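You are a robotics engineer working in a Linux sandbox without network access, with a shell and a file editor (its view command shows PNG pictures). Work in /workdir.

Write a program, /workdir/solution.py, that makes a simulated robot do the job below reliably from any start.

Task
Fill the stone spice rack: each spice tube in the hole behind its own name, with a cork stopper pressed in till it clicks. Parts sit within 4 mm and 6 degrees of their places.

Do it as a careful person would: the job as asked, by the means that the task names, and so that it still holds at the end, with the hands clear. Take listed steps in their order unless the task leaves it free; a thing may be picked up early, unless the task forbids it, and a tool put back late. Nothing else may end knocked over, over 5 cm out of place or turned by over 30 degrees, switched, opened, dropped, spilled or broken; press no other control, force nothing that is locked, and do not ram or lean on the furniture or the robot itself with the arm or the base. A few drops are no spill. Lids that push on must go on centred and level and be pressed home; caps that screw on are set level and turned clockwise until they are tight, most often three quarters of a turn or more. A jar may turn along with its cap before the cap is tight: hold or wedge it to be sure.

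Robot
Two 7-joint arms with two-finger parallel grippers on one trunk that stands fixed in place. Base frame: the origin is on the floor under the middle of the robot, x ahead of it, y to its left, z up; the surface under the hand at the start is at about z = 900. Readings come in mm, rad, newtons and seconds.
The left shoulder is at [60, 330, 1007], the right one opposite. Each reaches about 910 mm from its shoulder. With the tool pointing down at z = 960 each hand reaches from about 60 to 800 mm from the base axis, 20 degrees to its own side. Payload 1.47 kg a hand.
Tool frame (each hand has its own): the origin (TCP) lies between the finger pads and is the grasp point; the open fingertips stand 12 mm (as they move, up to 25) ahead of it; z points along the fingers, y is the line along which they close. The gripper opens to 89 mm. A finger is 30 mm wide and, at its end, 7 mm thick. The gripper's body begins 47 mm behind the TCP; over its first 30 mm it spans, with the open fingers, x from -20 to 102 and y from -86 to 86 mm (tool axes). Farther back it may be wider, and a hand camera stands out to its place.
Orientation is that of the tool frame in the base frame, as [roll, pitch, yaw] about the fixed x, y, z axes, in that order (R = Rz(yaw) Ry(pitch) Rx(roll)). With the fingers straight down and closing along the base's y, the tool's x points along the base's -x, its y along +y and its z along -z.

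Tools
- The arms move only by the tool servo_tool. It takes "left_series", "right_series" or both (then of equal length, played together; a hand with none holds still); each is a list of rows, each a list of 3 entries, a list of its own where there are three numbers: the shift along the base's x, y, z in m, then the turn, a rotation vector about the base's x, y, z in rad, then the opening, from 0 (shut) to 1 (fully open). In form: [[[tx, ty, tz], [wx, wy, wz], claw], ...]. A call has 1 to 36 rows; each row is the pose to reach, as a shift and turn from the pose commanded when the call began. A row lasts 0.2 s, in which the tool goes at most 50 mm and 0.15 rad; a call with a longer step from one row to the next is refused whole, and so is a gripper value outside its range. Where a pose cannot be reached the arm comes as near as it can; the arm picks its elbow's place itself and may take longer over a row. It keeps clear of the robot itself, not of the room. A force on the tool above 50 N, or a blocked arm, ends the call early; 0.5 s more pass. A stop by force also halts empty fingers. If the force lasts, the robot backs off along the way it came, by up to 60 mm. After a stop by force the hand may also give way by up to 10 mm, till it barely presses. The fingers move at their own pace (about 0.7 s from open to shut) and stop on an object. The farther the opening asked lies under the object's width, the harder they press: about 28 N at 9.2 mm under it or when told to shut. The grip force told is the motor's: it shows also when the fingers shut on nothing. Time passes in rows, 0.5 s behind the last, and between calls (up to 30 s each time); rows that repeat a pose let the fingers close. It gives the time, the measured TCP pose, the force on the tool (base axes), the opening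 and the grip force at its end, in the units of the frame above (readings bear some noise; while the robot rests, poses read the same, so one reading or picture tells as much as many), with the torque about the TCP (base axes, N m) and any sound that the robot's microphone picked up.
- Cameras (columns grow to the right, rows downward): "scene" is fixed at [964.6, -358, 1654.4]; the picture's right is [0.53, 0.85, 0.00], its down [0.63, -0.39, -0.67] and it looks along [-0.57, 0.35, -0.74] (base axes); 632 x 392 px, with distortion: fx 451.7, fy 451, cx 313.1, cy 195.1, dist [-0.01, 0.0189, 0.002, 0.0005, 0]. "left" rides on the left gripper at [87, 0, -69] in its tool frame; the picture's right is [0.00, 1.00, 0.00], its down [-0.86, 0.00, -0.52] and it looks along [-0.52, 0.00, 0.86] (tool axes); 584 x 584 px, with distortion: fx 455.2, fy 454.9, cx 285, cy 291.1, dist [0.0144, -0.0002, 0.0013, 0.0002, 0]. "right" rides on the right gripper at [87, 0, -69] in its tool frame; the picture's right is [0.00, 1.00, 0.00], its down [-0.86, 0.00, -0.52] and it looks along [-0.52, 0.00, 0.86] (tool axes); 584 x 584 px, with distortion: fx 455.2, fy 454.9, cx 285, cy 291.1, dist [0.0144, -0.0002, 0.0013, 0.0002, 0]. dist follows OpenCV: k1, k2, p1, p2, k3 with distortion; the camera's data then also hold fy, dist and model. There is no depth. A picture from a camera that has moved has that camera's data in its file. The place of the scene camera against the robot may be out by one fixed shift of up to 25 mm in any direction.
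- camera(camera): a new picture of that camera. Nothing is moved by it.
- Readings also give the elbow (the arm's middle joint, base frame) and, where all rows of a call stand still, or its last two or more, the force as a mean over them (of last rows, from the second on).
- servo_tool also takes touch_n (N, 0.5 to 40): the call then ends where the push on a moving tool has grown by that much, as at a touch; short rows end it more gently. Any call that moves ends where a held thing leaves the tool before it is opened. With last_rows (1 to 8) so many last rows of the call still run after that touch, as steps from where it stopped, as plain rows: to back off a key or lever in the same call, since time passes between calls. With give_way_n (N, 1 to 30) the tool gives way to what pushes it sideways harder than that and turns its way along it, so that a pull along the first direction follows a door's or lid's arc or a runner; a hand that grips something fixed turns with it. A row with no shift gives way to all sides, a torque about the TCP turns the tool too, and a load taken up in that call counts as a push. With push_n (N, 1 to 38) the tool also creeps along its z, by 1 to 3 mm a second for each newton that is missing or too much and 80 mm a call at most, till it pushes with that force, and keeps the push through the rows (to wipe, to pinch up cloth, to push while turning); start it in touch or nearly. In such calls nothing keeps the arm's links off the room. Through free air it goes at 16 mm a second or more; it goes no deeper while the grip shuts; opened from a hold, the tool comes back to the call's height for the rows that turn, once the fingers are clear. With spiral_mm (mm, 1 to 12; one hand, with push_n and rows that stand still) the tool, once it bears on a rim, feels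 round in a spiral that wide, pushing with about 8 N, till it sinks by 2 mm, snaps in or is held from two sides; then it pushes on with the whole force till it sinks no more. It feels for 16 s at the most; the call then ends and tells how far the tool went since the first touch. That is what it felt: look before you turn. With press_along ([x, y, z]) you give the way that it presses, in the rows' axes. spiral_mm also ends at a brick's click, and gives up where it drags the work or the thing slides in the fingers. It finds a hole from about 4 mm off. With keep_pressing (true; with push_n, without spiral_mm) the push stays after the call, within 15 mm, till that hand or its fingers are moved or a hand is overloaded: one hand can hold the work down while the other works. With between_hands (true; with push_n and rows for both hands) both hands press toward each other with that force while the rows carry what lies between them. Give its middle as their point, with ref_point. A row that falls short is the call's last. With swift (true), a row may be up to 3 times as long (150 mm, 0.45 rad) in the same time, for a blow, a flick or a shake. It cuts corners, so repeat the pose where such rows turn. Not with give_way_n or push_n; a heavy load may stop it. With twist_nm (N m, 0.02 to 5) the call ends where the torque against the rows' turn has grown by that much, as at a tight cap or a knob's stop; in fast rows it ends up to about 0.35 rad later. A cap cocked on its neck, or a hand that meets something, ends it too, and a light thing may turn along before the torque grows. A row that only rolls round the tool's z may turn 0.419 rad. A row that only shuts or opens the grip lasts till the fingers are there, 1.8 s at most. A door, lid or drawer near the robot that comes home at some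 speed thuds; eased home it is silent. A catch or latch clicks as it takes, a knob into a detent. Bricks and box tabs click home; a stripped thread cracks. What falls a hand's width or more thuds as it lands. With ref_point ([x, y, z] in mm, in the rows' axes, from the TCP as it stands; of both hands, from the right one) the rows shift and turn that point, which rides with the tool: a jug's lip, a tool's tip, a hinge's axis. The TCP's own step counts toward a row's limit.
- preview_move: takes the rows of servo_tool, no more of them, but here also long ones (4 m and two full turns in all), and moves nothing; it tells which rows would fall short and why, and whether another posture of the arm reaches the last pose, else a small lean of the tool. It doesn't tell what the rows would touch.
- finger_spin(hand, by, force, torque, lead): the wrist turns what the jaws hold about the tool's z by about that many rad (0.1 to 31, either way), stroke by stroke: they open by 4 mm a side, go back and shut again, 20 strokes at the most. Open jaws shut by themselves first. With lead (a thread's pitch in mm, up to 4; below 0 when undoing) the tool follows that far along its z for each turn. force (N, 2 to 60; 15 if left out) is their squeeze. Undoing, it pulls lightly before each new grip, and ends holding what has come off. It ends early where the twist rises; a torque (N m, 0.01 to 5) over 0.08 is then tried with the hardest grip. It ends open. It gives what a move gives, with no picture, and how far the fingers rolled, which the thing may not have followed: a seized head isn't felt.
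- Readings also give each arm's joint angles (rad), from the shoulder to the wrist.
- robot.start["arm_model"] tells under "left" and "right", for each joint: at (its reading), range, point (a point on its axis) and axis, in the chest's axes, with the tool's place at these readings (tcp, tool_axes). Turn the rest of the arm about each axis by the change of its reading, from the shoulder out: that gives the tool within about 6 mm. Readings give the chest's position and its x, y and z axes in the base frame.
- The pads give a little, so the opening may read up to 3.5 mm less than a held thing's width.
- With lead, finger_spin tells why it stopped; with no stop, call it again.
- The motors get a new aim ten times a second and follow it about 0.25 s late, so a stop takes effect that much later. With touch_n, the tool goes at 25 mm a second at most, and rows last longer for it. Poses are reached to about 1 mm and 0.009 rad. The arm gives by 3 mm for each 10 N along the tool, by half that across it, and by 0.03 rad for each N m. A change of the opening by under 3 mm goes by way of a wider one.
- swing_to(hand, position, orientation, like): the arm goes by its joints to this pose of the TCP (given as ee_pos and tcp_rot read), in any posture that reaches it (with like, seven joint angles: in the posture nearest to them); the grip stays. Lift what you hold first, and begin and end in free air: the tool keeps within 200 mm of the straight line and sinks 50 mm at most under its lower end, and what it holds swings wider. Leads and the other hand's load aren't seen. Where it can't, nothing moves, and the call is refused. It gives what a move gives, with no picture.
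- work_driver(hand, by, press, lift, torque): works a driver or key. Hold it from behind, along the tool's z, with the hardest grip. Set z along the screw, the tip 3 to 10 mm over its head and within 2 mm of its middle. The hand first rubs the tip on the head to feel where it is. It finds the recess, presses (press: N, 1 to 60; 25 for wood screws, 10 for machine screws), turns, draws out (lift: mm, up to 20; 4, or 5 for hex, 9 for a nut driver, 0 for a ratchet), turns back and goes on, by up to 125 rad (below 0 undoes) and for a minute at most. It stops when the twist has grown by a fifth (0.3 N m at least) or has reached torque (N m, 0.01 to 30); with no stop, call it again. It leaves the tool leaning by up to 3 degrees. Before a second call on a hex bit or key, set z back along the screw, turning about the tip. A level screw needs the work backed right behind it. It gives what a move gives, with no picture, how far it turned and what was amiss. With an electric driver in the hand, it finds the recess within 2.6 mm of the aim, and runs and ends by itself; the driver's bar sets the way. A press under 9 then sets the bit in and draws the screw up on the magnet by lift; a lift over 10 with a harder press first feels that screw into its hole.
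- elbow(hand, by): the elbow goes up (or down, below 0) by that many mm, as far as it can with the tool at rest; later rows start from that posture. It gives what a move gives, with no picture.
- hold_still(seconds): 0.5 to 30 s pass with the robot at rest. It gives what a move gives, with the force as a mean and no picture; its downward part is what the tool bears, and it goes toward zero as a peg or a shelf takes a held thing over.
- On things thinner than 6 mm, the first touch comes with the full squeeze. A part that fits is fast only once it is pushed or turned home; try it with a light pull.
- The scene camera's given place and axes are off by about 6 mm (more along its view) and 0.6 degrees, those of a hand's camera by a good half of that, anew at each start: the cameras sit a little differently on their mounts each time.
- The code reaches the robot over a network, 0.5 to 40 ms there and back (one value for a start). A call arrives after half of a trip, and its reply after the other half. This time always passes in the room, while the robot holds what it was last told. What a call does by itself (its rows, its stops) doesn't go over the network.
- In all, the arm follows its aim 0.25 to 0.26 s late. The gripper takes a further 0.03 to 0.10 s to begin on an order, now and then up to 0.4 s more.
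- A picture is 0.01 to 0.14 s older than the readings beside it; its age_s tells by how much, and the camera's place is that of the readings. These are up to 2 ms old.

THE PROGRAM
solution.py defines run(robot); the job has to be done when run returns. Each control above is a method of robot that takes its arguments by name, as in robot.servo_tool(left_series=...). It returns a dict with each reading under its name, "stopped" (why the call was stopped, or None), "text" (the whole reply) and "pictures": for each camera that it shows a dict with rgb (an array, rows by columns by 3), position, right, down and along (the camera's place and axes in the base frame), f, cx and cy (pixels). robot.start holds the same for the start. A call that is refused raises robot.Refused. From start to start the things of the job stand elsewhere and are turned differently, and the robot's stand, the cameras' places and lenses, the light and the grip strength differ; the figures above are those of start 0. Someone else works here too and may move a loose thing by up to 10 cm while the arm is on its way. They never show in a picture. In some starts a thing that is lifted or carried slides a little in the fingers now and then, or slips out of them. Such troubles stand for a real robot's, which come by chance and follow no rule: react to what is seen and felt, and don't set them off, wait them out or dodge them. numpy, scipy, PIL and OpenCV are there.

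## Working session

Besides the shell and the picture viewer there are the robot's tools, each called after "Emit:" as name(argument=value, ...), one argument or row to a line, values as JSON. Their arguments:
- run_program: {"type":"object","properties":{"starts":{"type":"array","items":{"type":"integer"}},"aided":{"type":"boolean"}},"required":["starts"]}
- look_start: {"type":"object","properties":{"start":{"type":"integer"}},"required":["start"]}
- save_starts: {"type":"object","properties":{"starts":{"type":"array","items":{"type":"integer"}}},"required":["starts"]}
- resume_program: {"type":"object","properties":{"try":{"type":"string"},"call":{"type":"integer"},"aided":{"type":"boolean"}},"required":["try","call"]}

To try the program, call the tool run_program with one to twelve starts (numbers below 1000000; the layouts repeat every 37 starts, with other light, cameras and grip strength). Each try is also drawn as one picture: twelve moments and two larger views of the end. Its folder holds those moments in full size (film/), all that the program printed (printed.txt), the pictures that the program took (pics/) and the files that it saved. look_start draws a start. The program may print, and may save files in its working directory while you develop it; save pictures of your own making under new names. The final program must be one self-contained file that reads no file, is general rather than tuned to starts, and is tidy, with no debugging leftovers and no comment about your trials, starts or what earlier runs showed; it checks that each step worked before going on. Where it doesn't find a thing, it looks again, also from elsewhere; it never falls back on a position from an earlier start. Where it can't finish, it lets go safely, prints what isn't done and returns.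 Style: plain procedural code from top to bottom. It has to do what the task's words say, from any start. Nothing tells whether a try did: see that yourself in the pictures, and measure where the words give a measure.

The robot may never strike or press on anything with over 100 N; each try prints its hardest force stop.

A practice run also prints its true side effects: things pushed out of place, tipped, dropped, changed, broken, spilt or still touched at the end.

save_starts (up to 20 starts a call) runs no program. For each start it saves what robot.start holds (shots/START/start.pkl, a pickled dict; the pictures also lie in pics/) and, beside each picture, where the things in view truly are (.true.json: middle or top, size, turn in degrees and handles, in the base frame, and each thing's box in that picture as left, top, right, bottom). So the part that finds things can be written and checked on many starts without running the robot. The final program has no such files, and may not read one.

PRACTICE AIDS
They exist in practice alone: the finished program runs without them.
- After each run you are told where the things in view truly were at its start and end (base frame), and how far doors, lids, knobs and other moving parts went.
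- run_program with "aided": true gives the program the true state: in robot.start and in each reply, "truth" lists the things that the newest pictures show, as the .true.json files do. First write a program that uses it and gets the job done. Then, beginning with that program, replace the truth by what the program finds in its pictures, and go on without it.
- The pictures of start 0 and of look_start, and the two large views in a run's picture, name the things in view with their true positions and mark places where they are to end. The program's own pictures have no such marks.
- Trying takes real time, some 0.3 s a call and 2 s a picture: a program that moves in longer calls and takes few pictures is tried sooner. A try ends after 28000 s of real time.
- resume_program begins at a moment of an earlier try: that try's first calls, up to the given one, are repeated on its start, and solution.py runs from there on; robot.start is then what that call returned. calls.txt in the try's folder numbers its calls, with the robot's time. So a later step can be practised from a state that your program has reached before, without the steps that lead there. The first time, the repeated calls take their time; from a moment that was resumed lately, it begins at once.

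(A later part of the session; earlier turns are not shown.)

View /workdir/dev/v.jpg

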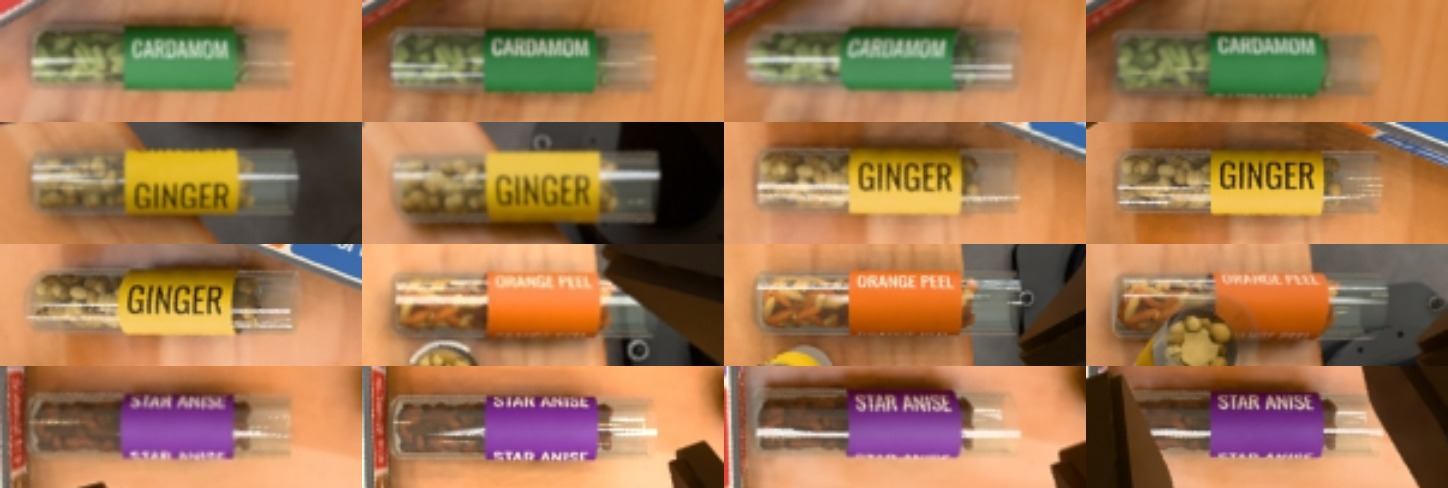

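```bash
cd /workdir && wc -l src/*.py && cat src/00_head.py src/10_camera.py src/30_motion.py
```

```text
   77 src/00_head.py
  142 src/10_camera.py
  105 src/15_shapes.py
  131 src/20_rack.py
  165 src/30_motion.py
  361 src/40_seeing.py
  106 src/45_fallen.py
  158 src/50_planning.py
  248 src/60_handling.py
 1493 total
"""Fills the stone spice rack: each tube into the hole behind its name, then a cork pressed into each tube.

Lengths are in mm, angles in rad, places in the robot's base frame. The hands work leaning away from
the robot with their cameras on top: that gives them more reach, and the cameras look straight down.
A hand's attitude is a heading (the way it points, seen from above) and a tilt (from straight down).
"""
import itertools

import cv2
import numpy as np
from scipy.ndimage import gaussian_filter1d
from scipy.optimize import least_squares, linear_sum_assignment
from scipy.spatial.transform import Rotation

UP = np.array([0.0, 0.0, 1.0])
TABLE = 900.0

# The rack, in its own frame.
LABELS = {"cinnamon": (150, 90, 35), "cloves": (220, 40, 35), "star anise": (125, 60, 160),
          "cardamom": (55, 140, 75), "orange peel": (245, 125, 45), "allspice": (50, 110, 190),
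          "ginger": (245, 205, 70)}
# How the tubes look in light that gives the table this colour: the label on the side, and the spice from above.
WOOD = (220, 143, 87)
LOOKS = {"cinnamon": [(95, 50, 15), (125, 75, 55)], "cloves": [(130, 35, 20), (80, 60, 45)],
         "star anise": [(70, 25, 75), (100, 65, 50)], "cardamom": [(40, 70, 25), (125, 125, 70)],
         "orange peel": [(135, 60, 10), (195, 110, 55)], "allspice": [(35, 55, 90), (85, 70, 55)],
         "ginger": [(145, 105, 10), (165, 135, 80)]}
RACK_HALF = np.array([157.5, 37.5])
RACK_TOP = TABLE + 38
PITCH = 43.0
HOLES = np.array([(PITCH * k, 14.2) for k in range(-3, 4)])
HOLE_RADIUS = 14.3
HOLE_FLOOR = TABLE + 8
STRIP = (-34.8, -6.1)
LABEL_HALF = 20.0

# The parts. band: radius, lower and upper height and top bevel of what shows best (a tube's label, a cork's head).
# top: the height of the surface that shows from above (the spice, the cork's top).
# grip: the height at which the tool's axis crosses the part's; ahead: how far that lies ahead of the TCP.
# seat: the height of the part's foot when it is in place. open, loose: finger gaps to take it and to let go.
TUBE = {"radius": 13.5, "height": 110.0, "band": (13.6, 41.5, 86.0, 0.0), "top": 74.0, "grip": 88.0,
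        "ahead": 7.0, "seat": HOLE_FLOOR, "open": 36.0, "loose": 33.0,
        "rests": [(np.pi / 2, 13.5)], "tilts": (-0.66, 1.26)}
CORK = {"radius": 15.0, "height": 27.0, "band": (15.0, 15.7, 26.0, 1.25), "top": 27.0, "grip": 20.5,
        "ahead": 15.5, "seat": HOLE_FLOOR + 97, "open": 42.0, "loose": 36.0,
        "rests": [(0.0, 20.85), (1.27, 15.9), (np.pi, 6.15)], "tilts": (-0.46, 1.02)}
TALLEST = CORK["seat"] + CORK["height"]
POT_RADIUS, POT_TOP, POT_HANDLE = 118.0, TABLE + 150, 45.0

# The robot.
SHOULDERS = {"left": np.array([60.0, 330.0, 1007.0]), "right": np.array([60.0, -330.0, 1007.0])}
WRIST_BEHIND, WRIST_ASIDE, ARM_SPAN = 247.0, 76.0, 632.0
FULL_GAP = 89.0
CAMERA_AT = np.array([87.0, 0.0, -69.0])
CAMERA_AXES = np.array([[0, -0.8556, -0.5176], [1, 0, 0], [0, -0.5176, 0.8556]])
LOOK_TILT = np.radians(31)
HAND_BOXES = [((-28, -55, -80), (28, 55, -47)), ((-38, -55, -160), (38, 55, -80)),
              ((-60, -40, -125), (-28, 40, -85)), ((28, -30, -110), (110, 30, -58)),
              ((-48, -48, -300), (48, 48, -160))]
FREE_HEIGHT = TABLE + 190
CARRY_HEIGHT = TABLE + 240
SURVEY_HEIGHT = TABLE + 340
TILTS = np.radians([6, 13, 19, 25, 31, 37, 43, 49, 55, 60])
HEADINGS = np.radians(np.arange(-150, 151, 4))


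class Setback(Exception):
    """A step did not work out; the program looks again and goes on from what it finds."""


def finger_boxes(gap):
    """One finger with its links as boxes in the tool frame."""
    inner, tip = gap / 2, np.sqrt(55.0 ** 2 - (gap / 2 - 9) ** 2) - 29.9
    return [((-15, inner, tip - 8), (15, inner + 7, tip)),
            ((-16, inner, tip - 48), (16, inner + 13.5, tip - 8)),
            ((-19, inner, tip - 62), (19, inner + 32, tip - 42)),
            ((-12, inner + 10, tip - 85), (12, 60 + 0.6 * inner, tip - 55))]
# ---------------------------------------------------------------- pictures


def flat(angle):
    return np.array([np.cos(angle), np.sin(angle), 0.0])


def at_height(point, z):
    return np.array([point[0], point[1], z], float)


def wrap(angle):
    return (angle + np.pi) % (2 * np.pi) - np.pi


def make_view(picture, mount=np.zeros(6), gap=None):
    """A picture with its camera; mount is the camera's shift and turn from its given place."""
    u, _, vt = np.linalg.svd(np.stack([picture["right"], picture["down"], picture["along"]], 1).astype(float))
    rgb = np.asarray(picture["rgb"], np.float32)
    view = {"given": (np.array(picture["position"], float), u @ vt),
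            "K": np.array([[picture["f"], 0, picture["cx"]], [0, picture.get("fy", picture["f"]), picture["cy"]],
                           [0, 0, 1.0]]),
            "dist": np.array(picture.get("dist", np.zeros(5)), float),
            "rgb": rgb, "log": np.log(cv2.GaussianBlur(rgb, (0, 0), 0.7) + 14),
            "free": np.ones(rgb.shape[:2], np.float32)}
    view["free"][[0, 1, -2, -1]] = view["free"][:, [0, 1, -2, -1]] = 0
    view = remount(view, mount)
    if gap is not None:
        mask_fingers(view, gap)
    return view


def remount(view, mount):
    place, axes = view["given"]
    return {**view, "mount": mount, "at": place + axes @ mount[:3],
            "axes": axes @ Rotation.from_rotvec(mount[3:]).as_matrix()}


def project(view, points):
    q = (np.asarray(points, float) - view["at"]) @ view["axes"]
    depth = np.maximum(q[..., 2], 1e-3)
    x, y = np.clip(q[..., 0] / depth, -1.6, 1.6), np.clip(q[..., 1] / depth, -1.6, 1.6)
    k1, k2, p1, p2, k3 = view["dist"]
    r2 = np.minimum(x * x + y * y, 1.5)
    gain = 1 + r2 * (k1 + r2 * (k2 + r2 * k3))
    u = x * gain + 2 * p1 * x * y + p2 * (r2 + 2 * x * x)
    v = y * gain + p1 * (r2 + 2 * y * y) + 2 * p2 * x * y
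    return np.stack([u, v], -1) * np.diag(view["K"])[:2] + view["K"][:2, 2]


def onto_plane(view, pixels, z):
    """Where the rays of these pixels meet the level plane at height z."""
    plain = cv2.undistortPoints(np.asarray(pixels, float).reshape(-1, 1, 2), view["K"], view["dist"]).reshape(-1, 2)
    rays = np.c_[plain, np.ones(len(plain))] @ view["axes"].T
    return view["at"] + rays * ((z - view["at"][2]) / rays[:, 2])[:, None]


def read_pixels(image, pixels):
    listed = np.zeros((-(-pixels[..., 0].size // 1024) * 1024, 2), np.float32)
    listed[:pixels[..., 0].size] = pixels.reshape(-1, 2)
    values = cv2.remap(image, listed.reshape(-1, 1024, 2), None, cv2.INTER_LINEAR)
    return values.reshape((-1,) + image.shape[2:])[:pixels[..., 0].size].reshape(pixels.shape[:-1] + image.shape[2:])


def sample(view, layer, points):
    return read_pixels(view[layer], project(view, points))


def level_grid(middle, span, step, z):
    ticks = np.arange(-span, span + step / 2, step)
    x, y = np.meshgrid(middle[0] + ticks, middle[1] + ticks, indexing="ij")
    return np.stack([x, y, np.full_like(x, z)], -1)


def blank_out(view, corners, margin=3):
    """Marks the outline of these points as hidden."""
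    hull = cv2.convexHull(np.round(project(view, corners)).astype(np.int32))
    cv2.fillConvexPoly(view["free"], hull, 0)
    cv2.polylines(view["free"], [hull], True, 0, 2 * margin)


def mask_fingers(view, gap):
    place, axes = view["given"]
    tool = axes @ CAMERA_AXES.T
    tcp = place - tool @ CAMERA_AT
    for low, high in finger_boxes(gap):
        for side in (1, -1):
            corners = np.array(list(itertools.product(*zip(low, high)))) * [1, side, 1]
            blank_out(view, tcp + corners @ tool.T, 3 if view["mount"].any() else 24)


def find_edges(view, points, normals, reach, sign=0):
    """Shift along each normal to the strongest edge (sign: +1 grows brighter, 0 any change), and its strength."""
    steps = np.linspace(-reach - 0.5, reach + 0.5, int(8 * reach) + 5)
    pixels = project(view, points[:, None] + steps[:, None] * normals[:, None])
    slope = gaussian_filter1d(read_pixels(view["log"], pixels), 1.0, axis=1, order=1, mode="nearest")
    slope /= np.linalg.norm(pixels[:, -1] - pixels[:, 0], axis=1)[:, None, None] / (len(steps) - 1) + 1e-6
    slope = sign * slope.mean(2) if sign else np.sqrt((slope ** 2).mean(2))
    best = 1 + np.argmax(slope[:, 1:-1] * (1 - 0.4 * (steps[1:-1] / reach) ** 2), 1)
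    before, peak, after = (slope[np.arange(len(points)), best + k] for k in (-1, 0, 1))
    fine = np.clip(0.5 * (before - after) / np.minimum(before - 2 * peak + after, -1e-6), -1, 1)
    shift = steps[best] + fine * (steps[1] - steps[0])
    seen = read_pixels(view["free"], pixels).min(1) > 0.99
    return shift, np.where(seen, np.maximum(peak, 1e-3), 0)


def shifted_sum(layer, offsets, step):
    """For each cell, the sum of the layer at these offsets (mm) from it."""
    cells = np.round(np.asarray(offsets)[:, :2] / step).astype(int)
    pad = np.abs(cells).max() + 1
    wide = cv2.copyMakeBorder(layer, pad, pad, pad, pad, cv2.BORDER_CONSTANT, value=0)
    total = np.zeros_like(layer)
    for i, j in cells + pad:
        total += wide[i:i + layer.shape[0], j:j + layer.shape[1]]
    return total


def tint(rgb):
    """Colour without brightness: a vector whose direction is the hue and whose length the saturation."""
    r, g, b = np.moveaxis(rgb / (rgb.max(-1, keepdims=True) + 8), -1, 0)
    return (r - (g + b) / 2) + 1j * 0.866 * (g - b)


def like_label(rgb, name):
    """0 to 1: how well colours fit the label of this spice."""
    seen, wanted = tint(rgb), tint(np.array(LABELS[name], float))
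    hue = np.exp(-(np.angle(seen * np.conj(wanted)) / 0.35) ** 2)
    return (hue * np.clip((np.abs(seen) - 0.12) / 0.15, 0, 1)).astype(np.float32)


def colour_gap(seen, wanted, cast=0.0):
    """How much two colours differ; their brightness counts for less than their hue."""
    miss = np.log(np.asarray(seen, float) + 25) - np.log(np.asarray(wanted, float) + 25) - cast
    shade = miss.mean(-1, keepdims=True)
    return ((miss - shade) ** 2).sum(-1) + 0.5 * shade[..., 0] ** 2


def name_colours(colours, names):
    """Gives each colour one of the names; the light's strength and cast are fitted along with it."""
    seen, wanted = np.asarray(colours, float), np.array([LABELS[name] for name in names], float)
    cast = np.log(seen + 25).mean(0) - np.log(wanted + 25).mean(0)
    return [names[k] for k in linear_sum_assignment(colour_gap(seen[:, None], wanted[None], cast))[1]]
# ---------------------------------------------------------------- moving


def tool_axes(heading, tilt):
    x = np.cos(tilt) * flat(heading) + np.sin(tilt) * UP
    z = np.sin(tilt) * flat(heading) - np.cos(tilt) * UP
    return np.stack([x, np.cross(z, x), z], 1)


def attitude(axes):
    """Heading and tilt of these tool axes."""
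    return np.arctan2(axes[0, 1], -axes[1, 1]), np.arctan2(axes[2, 0], -axes[2, 2])


def bearing(hand, place):
    return np.arctan2(place[1] - SHOULDERS[hand][1], place[0] - SHOULDERS[hand][0])


def stretch(hand, place, pointing):
    """How far the arm has to span for a TCP at this place with the fingers pointing this way."""
    to_wrist = place - WRIST_BEHIND * pointing - SHOULDERS[hand]
    along = (to_wrist * pointing).sum(-1)
    return np.hypot(along, np.sqrt(np.maximum((to_wrist ** 2).sum(-1) - along ** 2, 0)) - WRIST_ASIDE)


def within_reach(hand, place, axes):
    """The place, drawn toward the shoulder as far as the arm's span requires."""
    for _ in range(200):
        if stretch(hand, place, axes[:, 2]) <= ARM_SPAN:
            break
        place = place - 3 * flat(bearing(hand, place - WRIST_BEHIND * axes[:, 2]))
    return place


def order(job, control, **arguments):
    reply = getattr(job["robot"], control)(**arguments)
    job["now"].update(reply)
    log_reply(job, control, arguments, reply)
    return reply


def hand_pose(job, hand):
    return (np.array(job["now"][hand + "_ee_pos"], float),
            Rotation.from_euler("xyz", job["now"][hand + "_tcp_rot"]).as_matrix())


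def finger_gap(job, hand):
    return job["now"][hand + "_finger_gap"]


def play(job, hand, shifts, turns, **options):
    rows = [[(shift / 1000).tolist(), turn.tolist(), job["gap"][hand] / FULL_GAP] for shift, turn in zip(shifts, turns)]
    reply = order(job, "servo_tool", **{hand + "_series": rows}, **options)
    job["clicked"] |= "snap" in reply["text"] or "click" in reply["text"]
    return reply


def stay(job, hand, rows=1, **options):
    return play(job, hand, np.zeros((rows, 3)), np.zeros((rows, 3)), **options)


def set_gap(job, hand, gap):
    job["gap"][hand] = gap
    stay(job, hand)


def move(job, hand, path, axes=None, step=45.0, settle=1, **options):
    """Takes the TCP along the path while it turns to the axes (if given). Tells whether it got through unstopped."""
    place, now = hand_pose(job, hand)
    corners = np.vstack([place, path])
    distances = np.r_[0, np.cumsum(np.linalg.norm(np.diff(corners, axis=0), axis=1) + 1e-6)]
    first, last = np.array(attitude(now)), np.array(attitude(now if axes is None else axes))
    count = int(max(distances[-1] / step, np.linalg.norm(last - first) / 0.125)) + 1
    shares = np.minimum(np.arange(1, count + settle + 1) / count, 1)
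    places = np.stack([np.interp(shares * distances[-1], distances, line) for line in corners.T], 1)
    for rows in np.array_split(np.arange(len(shares)), len(shares) // 24 + 1):
        place, now = hand_pose(job, hand)
        turns = [Rotation.from_matrix(tool_axes(*(first + share * (last - first))) @ now.T).as_rotvec()
                 for share in shares[rows]]
        if play(job, hand, places[rows] - place, np.array(turns) * (axes is not None), **options)["stopped"]:
            return False
    return True


def is_at(job, hand, place, axes, slack):
    now_place, now_axes = hand_pose(job, hand)
    return (np.linalg.norm(now_place - place) < slack
            and Rotation.from_matrix(now_axes @ axes.T).magnitude() < 0.01 * slack)


def check_hold(job, hand):
    """Raises a setback if the hand has lost what it held."""
    held = job["held"][hand]
    if held and finger_gap(job, hand) < 2 * held["part"]["radius"] - 6:
        job["held"][hand] = None
        forget(job, held["thing"])
        raise Setback("a part slipped out of the fingers")


def reach(job, hand, path, axes, slack=3.0, **options):
    """Moves through free air and makes sure that the hand gets there with its load."""
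    path = np.atleast_2d(path)
    for _ in range(3):
        move(job, hand, path, axes, **options)
        check_hold(job, hand)
        if is_at(job, hand, path[-1], axes, slack):
            return
        if np.linalg.norm(job["now"][hand + "_ft_force"]) > 4:
            break
        path = path[min(np.argmin(np.linalg.norm(path - hand_pose(job, hand)[0], axis=1)) + 1, len(path) - 1):]
    raise Setback(f"the {hand} hand was held up on its way")


def way_up(hand, place, axes, height):
    """The path from a place straight up to a height; it bends toward the shoulder where the arm's reach ends."""
    return np.array([within_reach(hand, at_height(place, z), axes)
                     for z in np.linspace(place[2], max(height, place[2]), 9)])


def safe_height(job, hand):
    held = job["held"][hand]
    return CARRY_HEIGHT if held and held["part"] is TUBE else FREE_HEIGHT


def rise(job, hand):
    place, axes = hand_pose(job, hand)
    if place[2] < safe_height(job, hand) - 3:
        move(job, hand, way_up(hand, place, axes, safe_height(job, hand))[1:], step=25, settle=0)
        check_hold(job, hand)


def travel(job, hand, place, axes):
    """Goes to a pose above everything that stands on the table, with the other hand out of the way."""
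    other = "left" if hand == "right" else "right"
    if job["working"] == other:
        park(job, other)
    job["working"] = hand
    rise(job, hand)
    reach(job, hand, within_reach(hand, at_height(place, max(place[2], safe_height(job, hand))), axes), axes, 5.0)
    raise_elbow(job, hand)


def raise_elbow(job, hand):
    """Brings the elbow back over the line from shoulder to wrist when it has swung out."""
    place, axes = hand_pose(job, hand)
    sideways = flat(bearing(hand, place - WRIST_BEHIND * axes[:, 2]) + np.pi / 2)
    if abs((job["now"][hand + "_elbow"] - SHOULDERS[hand]) @ sideways) > 110:
        order(job, "elbow", hand=hand, by=150)


def parking_place(hand):
    return SHOULDERS[hand] * [1, 0.95, 1] + [380, 0, 210]


def park(job, hand):
    job["working"] = None
    rise(job, hand)
    move(job, hand, parking_place(hand), tool_axes(0, LOOK_TILT), settle=0)


def unfold(job, hand):
    """Swings the arm to its parking place, elbow up and camera on top."""
    order(job, "swing_to", hand=hand, position=parking_place(hand).tolist(), like=[0, -0.7, 0, 2.1, 0, 1.4, 0],
          orientation=Rotation.from_matrix(tool_axes(0, LOOK_TILT)).as_euler("xyz").tolist())
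    raise_elbow(job, hand)
```

```bash
cd /workdir && cat src/15_shapes.py src/20_rack.py
```

```text
# ---------------------------------------------------------------- round things in pictures


def unit(vector):
    return vector / (np.linalg.norm(vector, axis=-1, keepdims=True) + 1e-9)


def flat_ring(count):
    angles = np.arange(count) * 2 * np.pi / count
    return np.c_[np.cos(angles), np.sin(angles), np.zeros(count)]


def ring_map(views, grid, radius, faint=0.04):
    """For each cell of a level grid, how clearly (0 to 1) the views show a circle of this radius round it."""
    step = grid[1, 0, 0] - grid[0, 0, 0]
    ticks = np.arange(-int(radius / step) - 3, int(radius / step) + 4) * step
    spoke = ticks[:, None] + 1j * ticks[None]
    ring = np.exp(-((np.abs(spoke) - radius) / step) ** 2)
    ring /= ring.sum()
    facing = ring * np.exp(2j * np.angle(spoke))
    total, in_view = 0, 0
    for view in views:
        pixels = project(view, grid)
        image = cv2.GaussianBlur(read_pixels(view["log"], pixels), (0, 0), 0.6)
        free = cv2.erode(read_pixels(view["free"], pixels), np.ones((3, 3)))
        slope = np.gradient(image, axis=0) + 1j * np.gradient(image, axis=1)
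        edge = (slope ** 2).mean(2)
        edge *= free / (np.abs(edge) + faint ** 2)
        total += sum(cv2.filter2D(np.float32(part(edge)), -1, part(facing), borderType=cv2.BORDER_CONSTANT)
                     for part in (np.real, np.imag))
        in_view += cv2.filter2D(free, -1, ring, borderType=cv2.BORDER_CONSTANT)
    return total / np.maximum(in_view + 0.1, 0.6)


def peaks(score, grid, least, apart, count):
    """The places of the highest scores, no two of them close together."""
    score, found = score.copy(), []
    while len(found) < count and score.max() > least:
        cell = np.unravel_index(np.argmax(score), score.shape)
        found.append(grid[cell])
        score[np.linalg.norm(grid - grid[cell], axis=-1) < apart] = -np.inf
    return found


def band_outline(eye, foot, axis, radius, low, high, bevel):
    """Points on the outline of a band round an axis, each with the direction that crosses the outline there.

    The outline is the upper circle, the near halves of the lower circle and of the bevel, and the two sides.
    """
    to_eye = eye - foot - axis * ((eye - foot) @ axis)
    near, distance = unit(to_eye + 1e-6), np.linalg.norm(to_eye)
    edge = np.arccos(min(radius / max(distance, 1e-6), 1.0))
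    arcs = [(radius, high, angle, 0) for angle in np.arange(48) * np.pi / 24]
    if bevel:
        arcs += [(radius - bevel, high + bevel, angle, 0) for angle in np.linspace(-1.2, 1.2, 13)]
    if distance > radius + 4:
        arcs += [(radius, low, angle, 0) for angle in np.linspace(-edge, edge, 21)]
        arcs += [(radius, z, angle, 1) for z in np.arange(low + 5, high - 4, 6) for angle in (edge, -edge)]
    radii, heights, angles, upright = np.array(arcs).T[..., None]
    spokes = np.cos(angles) * near + np.sin(angles) * np.cross(axis, near)
    points = foot + radii * spokes + heights * axis
    return points, unit(np.cross(points - eye, np.where(upright, axis, np.cross(axis, spokes))))


def outline_score(view, points, across):
    """How strongly (0 to 1) the picture shows edges at these points; leading axes of points are kept."""
    half = across * np.linalg.norm(points - view["at"], axis=-1, keepdims=True) / view["K"][0, 0]
    one, two = project(view, points + half), project(view, points - half)
    contrast = np.linalg.norm(read_pixels(view["log"], one) - read_pixels(view["log"], two), axis=-1)
    free = read_pixels(view["free"], one)
    return (contrast / (contrast + 0.15) * free).sum(-1) / (free.sum(-1) + 0.1 * free.shape[-1])


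def fit_outline(views, shape, pose_of, start, reaches, spread):
    """Moves a band (shape: radius, low, high, bevel) onto the edges in the views.

    pose_of turns the numbers that are fitted into the band's foot and axis; spread is how far each may stray.
    Gives the numbers and the share of the outline in view that lies on an edge.
    """
    numbers, share = np.array(start, float), 0.0
    for reach in reaches:
        foot, axis = pose_of(numbers)
        marks, in_view = [], 0
        for view in views:
            points, across = band_outline(view["at"], foot, axis, *shape)
            shift, strength = find_edges(view, points, across, reach)
            marks.append(np.c_[points - foot, across, shift][strength > 0.015])
            in_view += (strength > 0).sum()
        marks = np.vstack(marks)
        if len(marks) < 15:
            return numbers, 0.0

        def misses(trial):
            new_foot, new_axis = pose_of(trial)
            moved = new_foot - foot + np.cross(np.cross(axis, new_axis), marks[:, :3])
            return np.r_[(moved * marks[:, 3:6]).sum(1) - marks[:, 6], 0.2 * (trial - start) / spread]

        fit = least_squares(misses, numbers, loss="cauchy", f_scale=reach / 4, x_scale=spread)
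        numbers, share = fit.x, (np.abs(fit.fun[:len(marks)]) < 0.45).sum() / in_view
    return numbers, share


def fit_standing(views, shape, foot, reaches=(2.0, 1.0, 0.7), rise=0.01):
    """Refines the foot of an upright thing (rise: how unsure its height is); also gives the share that fits."""
    return fit_outline(views, shape, lambda place: (place, UP), foot, reaches, np.array([5.0, 5.0, rise]))
# ---------------------------------------------------------------- seeing the rack


def on_body(pose, local, z):
    """Base-frame points of a thing that lies flat at pose (x, y, heading)."""
    local = np.asarray(local, float)
    return at_height(pose, z) + local[..., :1] * flat(pose[2]) + local[..., 1:2] * flat(pose[2] + np.pi / 2)


def hole_place(pose, hole, z=RACK_TOP):
    return on_body(pose, HOLES[hole], z)


def rack_outline(empty_holes):
    """Points and normals of the edges on the rack's top that grow brighter along the normal."""
    ring = flat_ring(24)[:, :2]
    points = [HOLES[k] + HOLE_RADIUS * ring for k in empty_holes]
    normals = [ring] * len(points)
    along, across = np.arange(-146, 147, 4.0), np.linspace(-30.5, -10.5, 7)
    for y, sign in ((STRIP[1], -1), (STRIP[0], 1)):
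        points.append(np.c_[along, np.full_like(along, y)])
        normals.append(np.tile([0, sign], (len(along), 1)))
    for x, _ in HOLES:
        for side in (1, -1):
            points.append(np.c_[np.full_like(across, x + side * LABEL_HALF), across])
            normals.append(np.tile([side, 0], (len(across), 1)))
    kinds = np.concatenate([np.full(len(p), 0 if k < len(empty_holes) else 1 if k < len(empty_holes) + 2 else 2)
                            for k, p in enumerate(points)])
    return np.vstack(points), np.vstack(normals).astype(float), kinds


def search_rack(view, middle, span, names=None):
    """The rack's rough pose, from its grey top and its row of labels."""
    step = 3.0
    grid = level_grid(middle, span + 160, step, RACK_TOP)
    rgb, free = sample(view, "rgb", grid), sample(view, "free", grid)
    colour, bright = tint(rgb), rgb.max(-1)
    wood = np.abs(colour) > 0.2
    if wood.sum() < 50:
        return np.array([middle[0], middle[1], 0.0])
    wood_tint = np.median(colour[wood].real) + 1j * np.median(colour[wood].imag)
    stone = np.clip(3 - 4 * np.abs(colour) / abs(wood_tint), 0, 1) * (bright < 0.85 * np.median(bright[wood]))
    stone = ((stone - 0.3) * free).astype(np.float32)
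    unlike_wood = np.clip(np.abs(np.angle(colour * np.conj(wood_tint))) / 0.3 - 0.3, 0, 1)
    labels = {name: like_label(rgb, name) * unlike_wood * free for name in LABELS}
    layers = [labels[name] for name in names] if names else [np.max(list(labels.values()), 0)] * 7
    layers = [layer.astype(np.float32) for layer in layers]
    top = [(x, y) for x in np.linspace(-152, 152, 15) for y in (0, 33)]
    beside = [(x, 46) for x in np.linspace(-150, 150, 8)] + [(x, y) for x in (-166, 166) for y in (0, 15, 30)]
    label = np.array([(x, y) for x in (-15, 0, 15) for y in (-28, -11)])
    best = (-np.inf, None)
    for heading in np.radians(np.arange(0, 360, 2.5)):
        origin = (0, 0, heading)
        score = shifted_sum(stone, on_body(origin, top, 0), step)
        score -= 0.5 * shifted_sum(stone, on_body(origin, beside, 0), step)
        for (x, _), layer in zip(HOLES, layers):
            score += shifted_sum(layer, on_body(origin, label + [x, 0], 0), step)
        cell = np.unravel_index(np.argmax(score), score.shape)
        if score[cell] > best[0]:
            best = (score[cell], np.array([*grid[cell][:2], heading]))
    return best[1]


def rack_misses(view, pose, marks):
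    """How far (mm) each marked edge pixel lies from its place on the rack."""
    pixels, local, normals, _ = marks
    return ((onto_plane(view, pixels, RACK_TOP) - on_body(pose, local, RACK_TOP))
            * on_body((0, 0, pose[2]), normals, 0)).sum(1)


def fit_rack(view, start, empty_holes, trust=0.0):
    """Refines the pose on the edges of holes and labels: pose, edge marks, share of the edges in view that fit.

    With trust, the pose is held toward the one given, so that a small piece of the rack is enough.
    A camera that hasn't been calibrated may show the rack a little too large or too small.
    """
    local, normals, kinds = rack_outline(empty_holes)
    stiffness = np.r_[trust * np.array([1, 1, 300]), 0.5, 0.5, 0.5, 1e3 if view["mount"].any() else 20]
    first = numbers = np.r_[start, 0, 0, 0, 0]
    for reach in (2.0, 1.2) if trust else (7.0, 4.0, 2.0, 1.2):
        points = on_body(numbers, local * (1 + numbers[6]), RACK_TOP)
        towards = on_body((0, 0, numbers[2]), normals, 0)
        shift, strength = find_edges(view, points, towards, reach, 1)
        good = strength > 0.03
        if good.sum() < (8 if trust else 40):
            return numbers[:3], None, 0.0
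        marks = (project(view, points + shift[:, None] * towards)[good], local[good], normals[good], kinds[good])
        leverage = (marks[1] * marks[2]).sum(1)
        fit = least_squares(lambda v: np.r_[rack_misses(view, v, marks) - v[3:6][marks[3]] - v[6] * leverage,
                                            stiffness * (v - first)],
                            numbers, loss="cauchy", f_scale=reach / 4, x_scale=[1, 1, 0.01, 1, 1, 1, 0.01])
        numbers = fit.x
    close = np.abs(fit.fun[:good.sum()]) < 0.6
    pinned = trust > 0 or (np.abs(marks[2][close, 0]) > 0.7).sum() >= 12
    return numbers[:3], tuple(m[close] for m in marks), pinned * close.sum() / (strength > 0).sum()


def label_colours(view, pose):
    """The colour of each label on the rack; None where it is hidden."""
    patch = np.array([(x, y) for x in np.linspace(-16, 16, 9) for y in (-31.5, -30, -11, -9.5)])
    colours = []
    for x, _ in HOLES:
        points = on_body(pose, patch + [x, 0], RACK_TOP)
        seen = sample(view, "free", points) > 0.99
        colours.append(np.median(sample(view, "rgb", points)[seen], 0) if seen.sum() > 10 else None)
    return colours


def overhang(view, pose):
    """How much the rack's top differs in colour from end to end: much where the pose is out by a hole."""
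    points = on_body(pose, [[(x, y) for y in range(0, 33, 4)] for x in np.arange(-3.5, 4) * PITCH], RACK_TOP)
    free, rgb = sample(view, "free", points) > 0.99, sample(view, "rgb", points)
    colours = np.array([tint(np.median(row[seen], 0)) for row, seen in zip(rgb, free) if seen.sum() > 2] or [0])
    return np.abs(colours - np.median(colours.real) - 1j * np.median(colours.imag)).max() + 8 - len(colours)


def solve_mount(sightings, pose):
    """The camera's error on its mount and the rack's pose that agree with all sightings, and the misfit in mm."""
    def misses(v):
        parts = [(rack_misses(remount(view, v[:6]), v[6:9], marks) - v[9 + 3 * k:12 + 3 * k][marks[3]])
                 * 250 / (view["at"][2] - RACK_TOP) for k, (view, marks) in enumerate(sightings)]
        return np.concatenate(parts + [v[:3] * 0.05, v[3:6] * 30, v[9:] * 0.5])

    extra = 3 * len(sightings)
    start = np.r_[np.zeros(6), pose, np.zeros(extra)]
    scale = np.r_[1, 1, 1, 0.003, 0.003, 0.003, 1, 1, 0.005, np.ones(extra)]
    fit = least_squares(misses, start, x_scale=scale)
    fit = least_squares(misses, fit.x, x_scale=scale, loss="soft_l1", f_scale=0.2)
    return fit.x[:6], fit.x[6:9], float(np.sqrt(np.mean(fit.fun[:-6 - extra] ** 2)))
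```

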